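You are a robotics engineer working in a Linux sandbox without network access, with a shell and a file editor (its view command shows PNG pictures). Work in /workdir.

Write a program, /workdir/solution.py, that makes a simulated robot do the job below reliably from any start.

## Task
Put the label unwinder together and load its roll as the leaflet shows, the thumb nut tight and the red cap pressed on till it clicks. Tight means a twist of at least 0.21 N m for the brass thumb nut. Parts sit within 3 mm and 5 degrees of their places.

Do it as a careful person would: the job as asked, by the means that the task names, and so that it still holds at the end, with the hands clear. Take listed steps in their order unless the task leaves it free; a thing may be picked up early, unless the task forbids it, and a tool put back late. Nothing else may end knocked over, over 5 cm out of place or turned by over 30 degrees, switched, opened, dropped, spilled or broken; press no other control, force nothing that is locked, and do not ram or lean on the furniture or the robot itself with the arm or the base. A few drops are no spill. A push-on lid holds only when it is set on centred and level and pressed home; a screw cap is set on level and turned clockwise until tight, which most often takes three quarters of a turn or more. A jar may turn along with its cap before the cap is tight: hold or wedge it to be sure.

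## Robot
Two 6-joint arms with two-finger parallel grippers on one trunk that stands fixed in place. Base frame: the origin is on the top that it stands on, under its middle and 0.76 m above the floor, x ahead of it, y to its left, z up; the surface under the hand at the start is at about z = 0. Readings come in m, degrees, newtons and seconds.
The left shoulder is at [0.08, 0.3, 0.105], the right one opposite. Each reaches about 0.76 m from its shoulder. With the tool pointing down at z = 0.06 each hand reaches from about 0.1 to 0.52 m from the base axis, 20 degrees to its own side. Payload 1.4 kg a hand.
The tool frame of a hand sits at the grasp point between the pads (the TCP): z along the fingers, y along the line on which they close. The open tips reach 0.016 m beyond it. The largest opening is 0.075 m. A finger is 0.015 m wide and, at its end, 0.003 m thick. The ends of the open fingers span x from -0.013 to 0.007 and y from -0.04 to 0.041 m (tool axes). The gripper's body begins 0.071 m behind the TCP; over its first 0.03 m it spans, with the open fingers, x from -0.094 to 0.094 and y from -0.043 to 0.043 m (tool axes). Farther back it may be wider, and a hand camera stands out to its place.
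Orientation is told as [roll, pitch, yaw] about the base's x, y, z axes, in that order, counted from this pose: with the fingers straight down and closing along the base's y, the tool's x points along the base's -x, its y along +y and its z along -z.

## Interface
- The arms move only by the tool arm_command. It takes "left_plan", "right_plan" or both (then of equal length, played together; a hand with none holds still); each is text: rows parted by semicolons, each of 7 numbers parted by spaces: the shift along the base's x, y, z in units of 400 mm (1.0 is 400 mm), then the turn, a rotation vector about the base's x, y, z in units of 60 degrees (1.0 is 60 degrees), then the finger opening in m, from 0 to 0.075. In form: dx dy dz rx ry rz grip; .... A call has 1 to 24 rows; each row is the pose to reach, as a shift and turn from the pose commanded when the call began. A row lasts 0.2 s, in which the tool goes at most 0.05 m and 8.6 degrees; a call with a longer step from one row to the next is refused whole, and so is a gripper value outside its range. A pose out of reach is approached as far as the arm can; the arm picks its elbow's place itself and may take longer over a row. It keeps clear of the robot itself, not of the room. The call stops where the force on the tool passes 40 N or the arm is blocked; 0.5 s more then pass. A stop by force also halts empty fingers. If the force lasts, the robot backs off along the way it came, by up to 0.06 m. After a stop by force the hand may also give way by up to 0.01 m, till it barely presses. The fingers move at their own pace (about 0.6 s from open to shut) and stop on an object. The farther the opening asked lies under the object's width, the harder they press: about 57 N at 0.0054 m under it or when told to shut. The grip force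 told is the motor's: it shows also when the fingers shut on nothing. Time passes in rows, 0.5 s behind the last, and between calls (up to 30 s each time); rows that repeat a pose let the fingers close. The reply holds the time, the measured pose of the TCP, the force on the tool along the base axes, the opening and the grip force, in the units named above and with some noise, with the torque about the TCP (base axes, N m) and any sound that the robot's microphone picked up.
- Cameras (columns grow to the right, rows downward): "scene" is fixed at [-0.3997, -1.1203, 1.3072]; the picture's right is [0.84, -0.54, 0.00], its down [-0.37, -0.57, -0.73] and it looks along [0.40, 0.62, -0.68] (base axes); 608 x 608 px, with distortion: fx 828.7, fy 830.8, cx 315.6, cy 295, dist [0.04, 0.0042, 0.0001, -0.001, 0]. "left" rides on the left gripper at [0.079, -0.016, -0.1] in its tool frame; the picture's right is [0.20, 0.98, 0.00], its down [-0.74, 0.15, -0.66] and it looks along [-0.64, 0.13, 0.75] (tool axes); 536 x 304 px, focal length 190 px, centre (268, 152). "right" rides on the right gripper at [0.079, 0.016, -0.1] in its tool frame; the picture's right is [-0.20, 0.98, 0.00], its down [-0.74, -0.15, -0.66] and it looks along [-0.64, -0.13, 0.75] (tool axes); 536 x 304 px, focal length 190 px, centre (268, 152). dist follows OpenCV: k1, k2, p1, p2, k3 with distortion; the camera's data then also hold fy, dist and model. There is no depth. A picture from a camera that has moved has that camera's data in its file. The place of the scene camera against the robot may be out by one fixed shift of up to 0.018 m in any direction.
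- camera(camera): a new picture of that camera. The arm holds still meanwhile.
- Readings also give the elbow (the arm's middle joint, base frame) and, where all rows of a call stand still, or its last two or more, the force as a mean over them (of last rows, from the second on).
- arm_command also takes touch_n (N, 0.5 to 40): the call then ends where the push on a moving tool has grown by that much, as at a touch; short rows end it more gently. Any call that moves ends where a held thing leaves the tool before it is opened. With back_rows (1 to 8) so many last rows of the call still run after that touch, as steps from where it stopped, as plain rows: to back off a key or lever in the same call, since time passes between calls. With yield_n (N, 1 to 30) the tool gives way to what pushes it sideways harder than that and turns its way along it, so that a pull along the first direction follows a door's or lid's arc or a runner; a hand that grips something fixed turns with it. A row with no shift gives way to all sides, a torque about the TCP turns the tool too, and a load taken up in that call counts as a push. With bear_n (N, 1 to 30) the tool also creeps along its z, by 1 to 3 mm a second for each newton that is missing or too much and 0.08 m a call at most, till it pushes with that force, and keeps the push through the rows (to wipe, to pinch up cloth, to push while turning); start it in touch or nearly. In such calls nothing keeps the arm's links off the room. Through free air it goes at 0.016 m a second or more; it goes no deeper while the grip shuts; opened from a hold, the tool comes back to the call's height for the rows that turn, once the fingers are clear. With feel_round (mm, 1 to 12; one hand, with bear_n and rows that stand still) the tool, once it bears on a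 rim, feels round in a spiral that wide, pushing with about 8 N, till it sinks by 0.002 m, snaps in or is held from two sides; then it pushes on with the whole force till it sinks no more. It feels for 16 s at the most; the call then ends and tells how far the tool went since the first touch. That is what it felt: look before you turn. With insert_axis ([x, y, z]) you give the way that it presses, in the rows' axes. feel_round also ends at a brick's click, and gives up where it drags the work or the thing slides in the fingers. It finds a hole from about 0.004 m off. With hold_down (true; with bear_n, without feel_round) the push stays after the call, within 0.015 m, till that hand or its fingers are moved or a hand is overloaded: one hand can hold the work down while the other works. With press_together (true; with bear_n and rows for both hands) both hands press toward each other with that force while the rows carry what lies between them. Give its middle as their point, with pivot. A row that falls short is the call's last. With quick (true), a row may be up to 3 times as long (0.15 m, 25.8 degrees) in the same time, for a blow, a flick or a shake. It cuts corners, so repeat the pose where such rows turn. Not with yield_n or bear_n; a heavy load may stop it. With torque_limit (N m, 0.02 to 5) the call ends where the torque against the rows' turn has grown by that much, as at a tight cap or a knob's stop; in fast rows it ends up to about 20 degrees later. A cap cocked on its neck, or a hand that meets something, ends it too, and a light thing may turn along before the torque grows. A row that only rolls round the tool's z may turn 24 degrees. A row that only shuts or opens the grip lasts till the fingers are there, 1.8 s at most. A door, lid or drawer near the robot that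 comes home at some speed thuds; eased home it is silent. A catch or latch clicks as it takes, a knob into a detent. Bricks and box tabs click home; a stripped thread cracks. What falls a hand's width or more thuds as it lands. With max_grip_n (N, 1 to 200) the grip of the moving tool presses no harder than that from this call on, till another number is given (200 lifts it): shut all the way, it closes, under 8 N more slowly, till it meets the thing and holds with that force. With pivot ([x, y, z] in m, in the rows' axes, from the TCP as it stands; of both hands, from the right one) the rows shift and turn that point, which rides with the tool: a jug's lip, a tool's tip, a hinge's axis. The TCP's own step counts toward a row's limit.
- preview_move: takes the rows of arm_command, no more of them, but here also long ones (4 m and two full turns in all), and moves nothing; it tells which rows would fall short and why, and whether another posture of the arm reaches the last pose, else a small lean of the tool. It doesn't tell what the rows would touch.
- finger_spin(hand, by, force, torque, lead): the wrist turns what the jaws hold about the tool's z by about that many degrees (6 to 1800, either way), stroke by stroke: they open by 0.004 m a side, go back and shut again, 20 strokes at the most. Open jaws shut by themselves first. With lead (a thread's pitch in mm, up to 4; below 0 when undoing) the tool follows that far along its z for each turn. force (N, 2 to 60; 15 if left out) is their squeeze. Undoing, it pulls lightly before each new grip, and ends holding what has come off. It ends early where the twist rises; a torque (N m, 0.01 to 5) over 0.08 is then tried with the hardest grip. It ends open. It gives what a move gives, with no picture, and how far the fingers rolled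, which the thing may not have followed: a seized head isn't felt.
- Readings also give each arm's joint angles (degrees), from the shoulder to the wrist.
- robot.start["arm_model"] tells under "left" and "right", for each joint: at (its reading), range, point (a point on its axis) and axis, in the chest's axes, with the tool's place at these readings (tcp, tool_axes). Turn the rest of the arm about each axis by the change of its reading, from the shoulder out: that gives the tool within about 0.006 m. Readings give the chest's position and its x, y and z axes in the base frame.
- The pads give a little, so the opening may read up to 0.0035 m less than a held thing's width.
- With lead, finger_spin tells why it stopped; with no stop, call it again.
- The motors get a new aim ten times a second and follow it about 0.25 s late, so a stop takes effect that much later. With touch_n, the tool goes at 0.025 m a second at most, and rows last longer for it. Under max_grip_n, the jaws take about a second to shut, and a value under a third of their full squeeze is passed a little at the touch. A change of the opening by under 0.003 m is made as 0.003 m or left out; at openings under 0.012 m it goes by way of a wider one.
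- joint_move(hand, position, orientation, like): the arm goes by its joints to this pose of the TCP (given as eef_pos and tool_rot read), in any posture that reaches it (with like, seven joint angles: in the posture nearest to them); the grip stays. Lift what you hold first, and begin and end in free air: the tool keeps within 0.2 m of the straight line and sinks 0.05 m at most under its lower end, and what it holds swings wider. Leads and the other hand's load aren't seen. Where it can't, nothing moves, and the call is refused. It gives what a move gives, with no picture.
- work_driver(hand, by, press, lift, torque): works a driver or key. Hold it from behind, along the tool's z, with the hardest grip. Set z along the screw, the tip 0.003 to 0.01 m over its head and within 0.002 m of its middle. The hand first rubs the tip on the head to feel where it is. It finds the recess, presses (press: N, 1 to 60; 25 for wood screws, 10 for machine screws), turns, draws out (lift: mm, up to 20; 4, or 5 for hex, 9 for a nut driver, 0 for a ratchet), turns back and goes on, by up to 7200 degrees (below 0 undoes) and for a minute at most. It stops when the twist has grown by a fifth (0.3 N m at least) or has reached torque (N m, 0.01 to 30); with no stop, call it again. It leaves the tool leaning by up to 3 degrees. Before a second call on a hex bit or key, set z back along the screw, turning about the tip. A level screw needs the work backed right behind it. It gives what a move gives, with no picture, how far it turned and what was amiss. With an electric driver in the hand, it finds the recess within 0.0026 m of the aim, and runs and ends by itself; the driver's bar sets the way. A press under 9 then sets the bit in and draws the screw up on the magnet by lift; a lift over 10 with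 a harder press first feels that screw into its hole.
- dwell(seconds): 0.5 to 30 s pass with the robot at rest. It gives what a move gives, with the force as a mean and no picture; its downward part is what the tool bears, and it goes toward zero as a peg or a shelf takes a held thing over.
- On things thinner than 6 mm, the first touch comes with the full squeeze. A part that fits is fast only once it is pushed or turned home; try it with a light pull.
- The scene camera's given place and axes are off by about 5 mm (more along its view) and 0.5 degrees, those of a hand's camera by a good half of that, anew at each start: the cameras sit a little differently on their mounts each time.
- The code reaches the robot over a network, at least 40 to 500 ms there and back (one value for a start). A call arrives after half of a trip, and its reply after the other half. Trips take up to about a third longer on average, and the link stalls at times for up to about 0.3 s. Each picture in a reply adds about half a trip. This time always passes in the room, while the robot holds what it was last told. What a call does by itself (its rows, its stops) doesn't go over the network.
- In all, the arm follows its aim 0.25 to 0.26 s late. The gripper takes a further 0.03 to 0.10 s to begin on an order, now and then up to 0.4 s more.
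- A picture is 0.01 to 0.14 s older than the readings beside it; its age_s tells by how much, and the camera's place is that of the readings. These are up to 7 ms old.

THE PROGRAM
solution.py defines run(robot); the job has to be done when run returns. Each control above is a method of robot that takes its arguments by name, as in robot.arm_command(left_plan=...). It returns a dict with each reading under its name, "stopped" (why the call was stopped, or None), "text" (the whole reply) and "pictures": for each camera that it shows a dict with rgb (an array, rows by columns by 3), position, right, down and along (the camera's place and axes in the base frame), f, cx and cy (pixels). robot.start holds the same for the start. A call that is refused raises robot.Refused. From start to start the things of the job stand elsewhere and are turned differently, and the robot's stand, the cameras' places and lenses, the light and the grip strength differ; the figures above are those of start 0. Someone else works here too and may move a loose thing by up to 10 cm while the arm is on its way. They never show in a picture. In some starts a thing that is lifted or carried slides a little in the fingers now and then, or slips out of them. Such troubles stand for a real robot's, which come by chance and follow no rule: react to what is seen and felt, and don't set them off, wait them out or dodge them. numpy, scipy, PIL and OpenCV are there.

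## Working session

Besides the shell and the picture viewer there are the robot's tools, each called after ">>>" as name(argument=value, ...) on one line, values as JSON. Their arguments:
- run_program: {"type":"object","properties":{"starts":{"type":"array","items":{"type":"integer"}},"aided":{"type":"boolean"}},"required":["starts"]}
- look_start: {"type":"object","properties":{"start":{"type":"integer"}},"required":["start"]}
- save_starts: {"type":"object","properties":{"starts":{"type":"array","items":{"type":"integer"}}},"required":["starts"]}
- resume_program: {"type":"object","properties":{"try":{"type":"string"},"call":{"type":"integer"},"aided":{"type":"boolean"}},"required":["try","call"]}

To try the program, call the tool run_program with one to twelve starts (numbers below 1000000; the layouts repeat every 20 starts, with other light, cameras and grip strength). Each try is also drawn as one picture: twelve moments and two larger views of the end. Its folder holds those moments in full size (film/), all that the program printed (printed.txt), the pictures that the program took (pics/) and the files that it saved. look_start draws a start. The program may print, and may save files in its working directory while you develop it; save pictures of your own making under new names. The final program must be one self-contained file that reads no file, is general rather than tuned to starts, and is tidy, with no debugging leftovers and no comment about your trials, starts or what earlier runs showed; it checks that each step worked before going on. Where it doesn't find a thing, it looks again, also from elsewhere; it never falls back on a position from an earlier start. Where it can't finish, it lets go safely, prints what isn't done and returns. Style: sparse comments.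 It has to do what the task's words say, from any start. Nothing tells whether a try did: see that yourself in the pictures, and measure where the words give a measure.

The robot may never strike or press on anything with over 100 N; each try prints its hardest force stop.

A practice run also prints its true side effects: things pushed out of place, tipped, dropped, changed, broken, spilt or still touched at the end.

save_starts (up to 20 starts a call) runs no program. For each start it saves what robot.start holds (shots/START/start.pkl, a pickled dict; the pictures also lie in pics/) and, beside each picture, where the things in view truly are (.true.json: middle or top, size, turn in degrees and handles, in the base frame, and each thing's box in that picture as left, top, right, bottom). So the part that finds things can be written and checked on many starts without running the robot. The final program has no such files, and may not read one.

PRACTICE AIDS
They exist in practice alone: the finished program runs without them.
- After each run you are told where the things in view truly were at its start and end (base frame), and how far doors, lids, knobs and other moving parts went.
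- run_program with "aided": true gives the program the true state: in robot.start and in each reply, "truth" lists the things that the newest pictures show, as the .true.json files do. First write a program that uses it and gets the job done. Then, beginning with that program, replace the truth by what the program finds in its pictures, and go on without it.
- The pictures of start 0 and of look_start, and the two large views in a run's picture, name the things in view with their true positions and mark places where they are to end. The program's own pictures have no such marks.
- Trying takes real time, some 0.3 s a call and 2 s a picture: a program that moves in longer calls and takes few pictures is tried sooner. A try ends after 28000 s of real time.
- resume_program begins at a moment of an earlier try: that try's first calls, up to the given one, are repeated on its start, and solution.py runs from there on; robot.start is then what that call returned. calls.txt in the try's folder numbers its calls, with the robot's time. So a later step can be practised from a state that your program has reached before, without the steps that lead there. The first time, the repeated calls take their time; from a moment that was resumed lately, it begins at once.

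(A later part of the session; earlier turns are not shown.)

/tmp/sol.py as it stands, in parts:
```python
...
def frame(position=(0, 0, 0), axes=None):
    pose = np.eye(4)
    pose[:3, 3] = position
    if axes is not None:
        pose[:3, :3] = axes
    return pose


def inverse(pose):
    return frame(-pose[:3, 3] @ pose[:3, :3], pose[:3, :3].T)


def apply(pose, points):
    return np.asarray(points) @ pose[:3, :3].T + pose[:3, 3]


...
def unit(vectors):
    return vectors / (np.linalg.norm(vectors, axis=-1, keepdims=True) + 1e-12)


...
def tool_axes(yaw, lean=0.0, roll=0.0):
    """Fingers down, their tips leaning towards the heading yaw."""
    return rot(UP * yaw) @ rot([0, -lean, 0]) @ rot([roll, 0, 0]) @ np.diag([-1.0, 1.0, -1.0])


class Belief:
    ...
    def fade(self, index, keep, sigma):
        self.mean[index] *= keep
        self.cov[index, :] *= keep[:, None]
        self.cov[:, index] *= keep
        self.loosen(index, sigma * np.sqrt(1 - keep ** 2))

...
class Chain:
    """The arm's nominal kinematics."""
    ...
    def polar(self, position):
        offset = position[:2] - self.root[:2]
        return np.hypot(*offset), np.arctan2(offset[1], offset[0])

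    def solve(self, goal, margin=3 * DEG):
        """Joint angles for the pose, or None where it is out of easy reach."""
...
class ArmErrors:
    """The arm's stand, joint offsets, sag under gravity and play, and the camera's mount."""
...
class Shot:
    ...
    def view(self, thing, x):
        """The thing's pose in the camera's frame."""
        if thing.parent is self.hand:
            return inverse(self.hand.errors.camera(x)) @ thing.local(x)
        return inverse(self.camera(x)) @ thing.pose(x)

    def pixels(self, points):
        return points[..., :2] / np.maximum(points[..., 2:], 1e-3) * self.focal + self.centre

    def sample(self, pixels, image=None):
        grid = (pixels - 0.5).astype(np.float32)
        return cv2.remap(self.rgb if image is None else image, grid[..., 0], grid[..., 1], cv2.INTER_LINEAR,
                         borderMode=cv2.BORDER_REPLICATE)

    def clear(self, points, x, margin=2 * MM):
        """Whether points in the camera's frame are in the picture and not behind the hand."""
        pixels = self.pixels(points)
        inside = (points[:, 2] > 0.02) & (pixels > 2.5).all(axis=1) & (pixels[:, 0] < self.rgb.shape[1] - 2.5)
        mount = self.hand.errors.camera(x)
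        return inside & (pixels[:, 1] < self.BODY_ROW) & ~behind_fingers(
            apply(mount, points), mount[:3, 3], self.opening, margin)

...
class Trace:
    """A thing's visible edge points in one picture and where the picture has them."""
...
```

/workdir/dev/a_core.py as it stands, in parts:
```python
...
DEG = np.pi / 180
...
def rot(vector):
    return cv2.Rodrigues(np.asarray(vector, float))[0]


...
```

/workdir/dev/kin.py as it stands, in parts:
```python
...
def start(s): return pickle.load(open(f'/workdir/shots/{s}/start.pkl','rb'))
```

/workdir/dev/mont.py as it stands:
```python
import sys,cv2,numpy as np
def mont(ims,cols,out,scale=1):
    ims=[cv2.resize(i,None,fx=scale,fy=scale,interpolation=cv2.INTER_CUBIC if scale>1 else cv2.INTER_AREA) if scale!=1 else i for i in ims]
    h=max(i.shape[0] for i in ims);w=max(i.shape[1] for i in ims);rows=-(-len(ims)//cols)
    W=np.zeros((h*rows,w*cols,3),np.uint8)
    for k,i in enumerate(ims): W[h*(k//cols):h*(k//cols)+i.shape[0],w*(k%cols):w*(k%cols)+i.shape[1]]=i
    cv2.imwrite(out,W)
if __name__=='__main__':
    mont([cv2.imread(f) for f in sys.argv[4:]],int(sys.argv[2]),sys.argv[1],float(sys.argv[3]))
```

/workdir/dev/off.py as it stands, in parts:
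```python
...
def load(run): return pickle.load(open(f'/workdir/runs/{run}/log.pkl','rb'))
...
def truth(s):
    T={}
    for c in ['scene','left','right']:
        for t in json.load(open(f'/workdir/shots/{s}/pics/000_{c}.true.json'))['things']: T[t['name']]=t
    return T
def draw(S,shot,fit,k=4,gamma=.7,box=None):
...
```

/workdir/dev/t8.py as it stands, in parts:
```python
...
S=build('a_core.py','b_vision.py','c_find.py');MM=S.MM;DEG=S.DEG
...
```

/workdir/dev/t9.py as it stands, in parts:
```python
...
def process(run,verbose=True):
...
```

View /tmp/m.png

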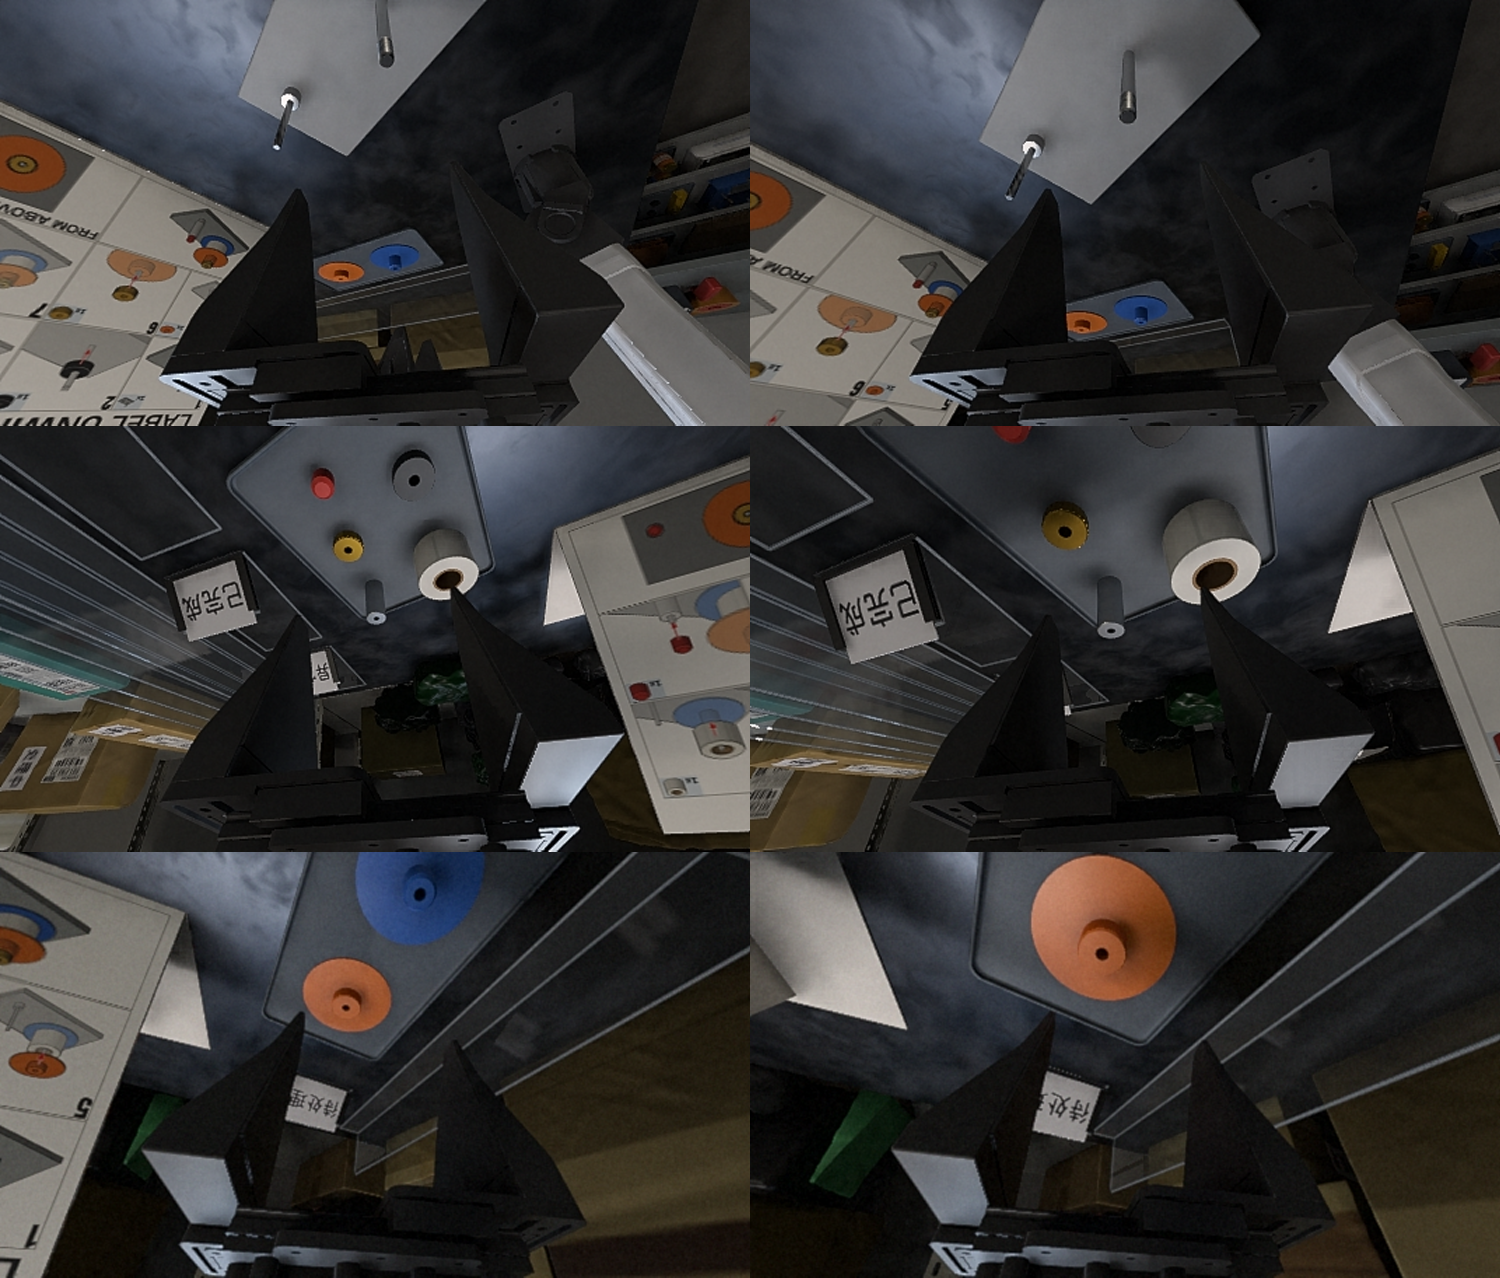

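```bash
cd /workdir/dev && cat > t15.py <<'E'
from t8 import *
st=pickle.load(open('/workdir/shots/0/start.pkl','rb'));C={h:S.Chain(st,h) for h in ['left','right']}
def minlean(h,p,zs,yaws=(0,30,-30,60,-60)):
    az=C[h].polar(p)[1]
    for t in range(0,45,5):
        for y in yaws:
            if all(C[h].solve(S.frame([p[0],p[1],z],S.tool_axes(az+y*DEG,t*DEG)),6*DEG) is not None for z in zs): return t
    return 99
t0=time.time()
for s in range(20):
    T=truth(s)
    if 'unwinder base' not in T: print(s,'nobase');continue
    b=T['unwinder base'];A=S.frame([*b['centre'][:2],0],S.rot([0,0,b['yaw']*DEG]));sp=S.apply(A,S.SPINDLE);po=S.apply(A,S.POST)
    g=lambda n:np.array(T[n]['centre']) if n in T else np.array([2,2,2])
    L=T.get('label unwinder leaflet')
    print(s,'sp',sp[:2].round(2),'R',minlean('right',sp,[.14]),'L',minlean('left',sp,[.14]),'post R',minlean('right',po,[.14]),'| blue L/R',minlean('left',g('blue hub flange'),[.02,.07]),minlean('right',g('blue hub flange'),[.02,.07]),'orange',minlean('left',g('orange top flange'),[.02,.07]),minlean('right',g('orange top flange'),[.02,.07]),'|',[minlean('right',g(n),[.02,.1]) for n in ['brake collar','blank label roll','brass thumb nut','guide roller','red post cap']],L and (L['centre'],L['yaw']))
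print(time.time()-t0)
E
python3 t15.py
python3 - <<'E'
import cv2,glob,sys
sys.path.insert(0,'/workdir/dev')
from mont import mont
ims=[]
for s in [0,6,8,17,18]:
    f=sorted(glob.glob(f'/workdir/runs/005_start{s}/pics/*_right.png'))
    im=cv2.imread(f[8]);im=(255*(im/255)**.6).astype('uint8');ims.append(im[70:200,170:390])
mont(ims,2,'/tmp/m.png',3.5)
E
```

```text
0 sp [0.15 0.04] R 5 L 0 post R 10 | blue L/R 0 99 orange 0 99 | [0, 5, 0, 10, 0] None
1 sp [0.24 0.01] R 5 L 5 post R 0 | blue L/R 0 99 orange 0 99 | [0, 0, 0, 0, 0] None
2 sp [ 0.25 -0.19] R 0 L 30 post R 0 | blue L/R 0 35 orange 0 99 | [0, 0, 0, 0, 0] None
3 sp [ 0.15 -0.13] R 0 L 15 post R 0 | blue L/R 0 25 orange 0 40 | [0, 10, 10, 20, 5] None
4 sp [ 0.33 -0.19] R 0 L 35 post R 0 | blue L/R 0 15 orange 0 30 | [0, 0, 0, 5, 0] ([0.545, -0.216, 0.133], -89.0)
5 sp [0.28 0.04] R 10 L 5 post R 0 | blue L/R 0 99 orange 0 99 | [0, 10, 0, 15, 0] None
6 sp [ 0.23 -0.1 ] R 0 L 15 post R 5 | blue L/R 0 30 orange 0 40 | [0, 10, 5, 15, 0] None
7 sp [ 0.15 -0.04] R 0 L 5 post R 0 | blue L/R 0 99 orange 0 99 | [0, 10, 5, 15, 0] None
8 sp [0.23 0.02] R 5 L 0 post R 15 | blue L/R 0 99 orange 0 99 | [0, 0, 0, 0, 0] None
9 sp [ 0.2  -0.21] R 0 L 30 post R 0 | blue L/R 0 20 orange 0 35 | [0, 0, 0, 5, 0] ([0.52, -0.163, 0.133], -94.0)
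10 sp [ 0.28 -0.12] R 0 L 20 post R 0 | blue L/R 0 10 orange 0 25 | [0, 0, 0, 10, 0] None
11 sp [ 0.28 -0.24] R 0 L 40 post R 0 | blue L/R 0 30 orange 0 99 | [0, 0, 0, 10, 0] None
12 sp [ 0.21 -0.25] R 0 L 35 post R 0 | blue L/R 0 10 orange 0 30 | [0, 0, 0, 10, 0] None
13 sp [ 0.24 -0.05] R 0 L 10 post R 0 | blue L/R 0 35 orange 0 99 | [0, 0, 0, 0, 0] None
14 sp [ 0.23 -0.01] R 5 L 5 post R 0 | blue L/R 0 99 orange 0 99 | [0, 0, 0, 0, 0] ([0.528, 0.033, 0.133], -74.0)
15 sp [ 0.19 -0.11] R 0 L 15 post R 0 | blue L/R 0 25 orange 0 40 | [0, 0, 0, 0, 0] None
16 sp [ 0.31 -0.03] R 10 L 10 post R 5 | blue L/R 0 40 orange 0 99 | [0, 10, 0, 15, 0] None
17 sp [ 0.28 -0.09] R 0 L 15 post R 10 | blue L/R 0 40 orange 0 99 | [0, 15, 5, 20, 0] ([0.497, -0.068, 0.133], -80.0)
18 sp [ 0.29 -0.29] R 0 L 99 post R 0 | blue L/R 0 15 orange 0 30 | [0, 15, 10, 25, 0] None
19 sp [ 0.18 -0.07] R 0 L 10 post R 5 | blue L/R 0 99 orange 0 99 | [0, 0, 0, 0, 0] None
6.111992120742798
```

View /tmp/m.png

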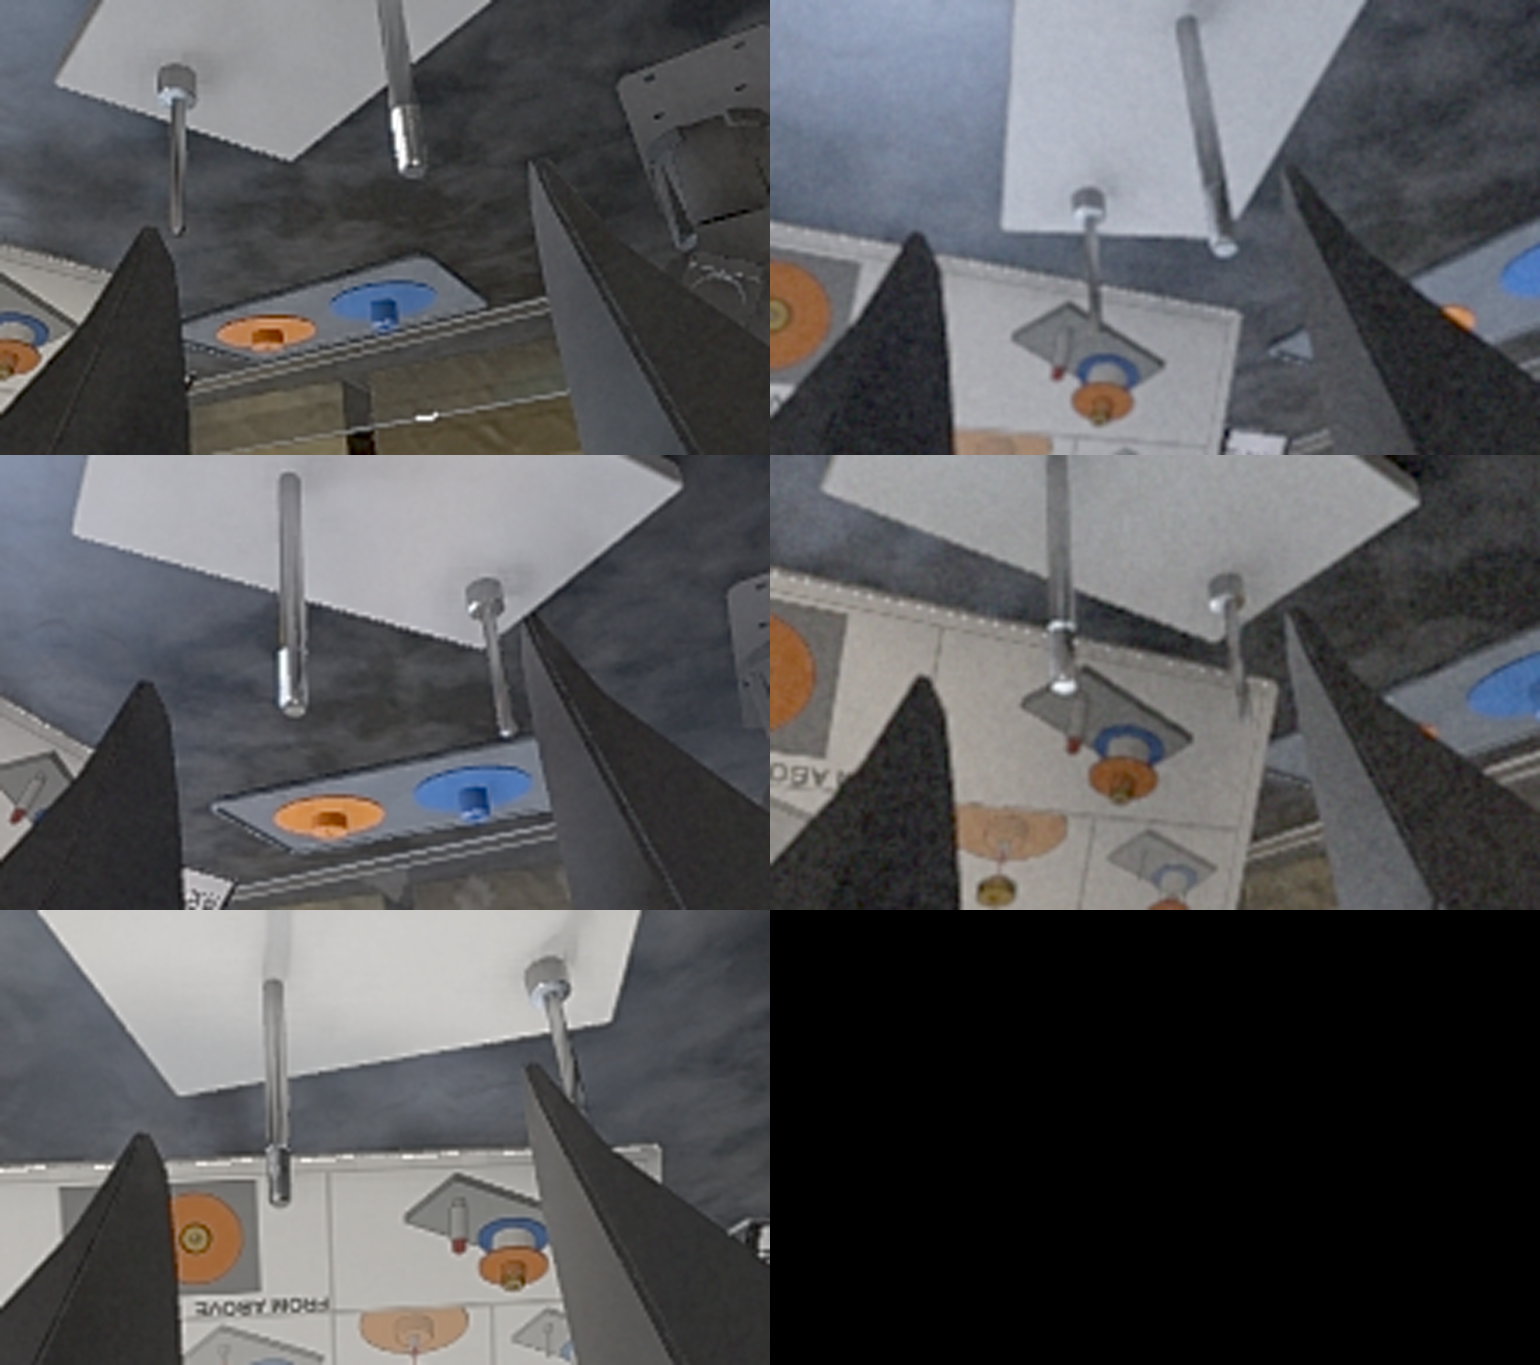

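```bash
cd /workdir/dev && cat > t16.py <<'E'
from t9 import *
ims=[]
for s in [0,6,8,17,18]:
    B,Hs,base,parts,rec=process(f'005_start{s}',False)
    base.with_posts=True;out=[]
    for sh,tr in rec:
        if tr.thing is not base: continue
        x=B.mean.copy();base.with_posts=False
        B.fade(sh.hand.errors.play,np.zeros(6),S.ArmErrors.PLAY);f=S.Fit(B,sh,[base],reach=3);base.with_posts=True
        r=[]
        for flip in (0,np.pi):
            A=base.anchor;V=sh.view(base,f.x)@S.frame(axes=S.rot([0,0,flip]));sc=[]
            eye=S.inverse(V)[:3,3]
            for ax,rad,lo,hi in [(S.SPINDLE[:2],.004,.02,.05),(S.POST[:2],.008,.016,.024)]:
                side=S.unit(np.cross(eye-np.r_[ax,0],S.UP))*(rad+.004)
                P=np.array([[np.r_[ax,z]+k*side for k in (-1,0,1)] for z in np.linspace(lo,hi,6)])
                Pc=S.apply(V,P);g=np.log(sh.sample(sh.pixels(Pc)).mean(2)+10);ok=sh.clear(Pc.reshape(-1,3),f.x).reshape(6,3).all(1)
                sc.append((np.clip(np.abs(g[:,[0,2]]-g[:,[1]]).min(1),0,.3)*ok).mean())
            r.append(sc)
        out.append('%.2f %.2f/%.2f %.2f'%(*r[0],*r[1]))
        if len(out) in(4,5,6):
            t=S.Trace(sh,base,[],f.x,2);f.traces={base:t};im=draw(S,sh,f,k=4);c=sh.pixels(S.apply(sh.view(base,f.x),np.r_[S.POST[:2],.05]))*4
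            x0=int(np.clip(c[0]-130,0,536*4-260));y0=int(np.clip(c[1]-170,0,304*4-340));ims.append(im[y0:y0+340,x0:x0+260])
    print(s,' | '.join(out))
mont(ims,6,'/tmp/m.png')
E
python3 t16.py
```

```text
0 0.30 0.30/0.01 0.00 | 0.15 0.27/0.00 0.01 | 0.21 0.27/0.01 0.00 | 0.30 0.29/0.04 0.00 | 0.28 0.19/0.01 0.01 | 0.25 0.29/0.01 0.02 | 0.26 0.15/0.01 0.00 | 0.30 0.23/0.01 0.01 | 0.30 0.28/0.01 0.00 | 0.15 0.21/0.01 0.02 | 0.30 0.22/0.02 0.01 | 0.26 0.27/0.01 0.02
6 0.30 0.17/0.00 0.01 | 0.30 0.00/0.01 0.01 | 0.29 0.25/0.01 0.00 | 0.08 0.19/0.01 0.06 | 0.30 0.26/0.01 0.00 | 0.30 0.20/0.01 0.01 | 0.11 0.26/0.01 0.04 | 0.29 0.00/0.00 0.00 | 0.30 0.18/0.02 0.00
8 0.30 0.30/0.07 0.01 | 0.30 0.30/0.02 0.00 | 0.30 0.24/0.01 0.00 | 0.10 0.19/0.01 0.00 | 0.30 0.19/0.01 0.01 | 0.30 0.29/0.03 0.00 | 0.30 0.00/0.10 0.00 | 0.29 0.08/0.01 0.01 | 0.30 0.26/0.00 0.02 | 0.30 0.00/0.00 0.01 | 0.30 0.19/0.01 0.00 | 0.28 0.00/0.01 0.28 | 0.30 0.26/0.00 0.02 | 0.30 0.30/0.00 0.01
17 0.30 0.00/0.00 0.01 | 0.20 0.21/0.04 0.02 | 0.30 0.11/0.01 0.00 | 0.16 0.17/0.01 0.00 | 0.30 0.25/0.01 0.01 | 0.30 0.19/0.12 0.02 | 0.30 0.12/0.01 0.01 | 0.20 0.00/0.00 0.01 | 0.30 0.24/0.00 0.00
18 0.30 0.21/0.00 0.00 | 0.29 0.18/0.00 0.00 | 0.30 0.19/0.01 0.01 | 0.30 0.27/0.01 0.00 | 0.30 0.30/0.01 0.02 | 0.30 0.26/0.01 0.00 | 0.30 0.23/0.01 0.01
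```

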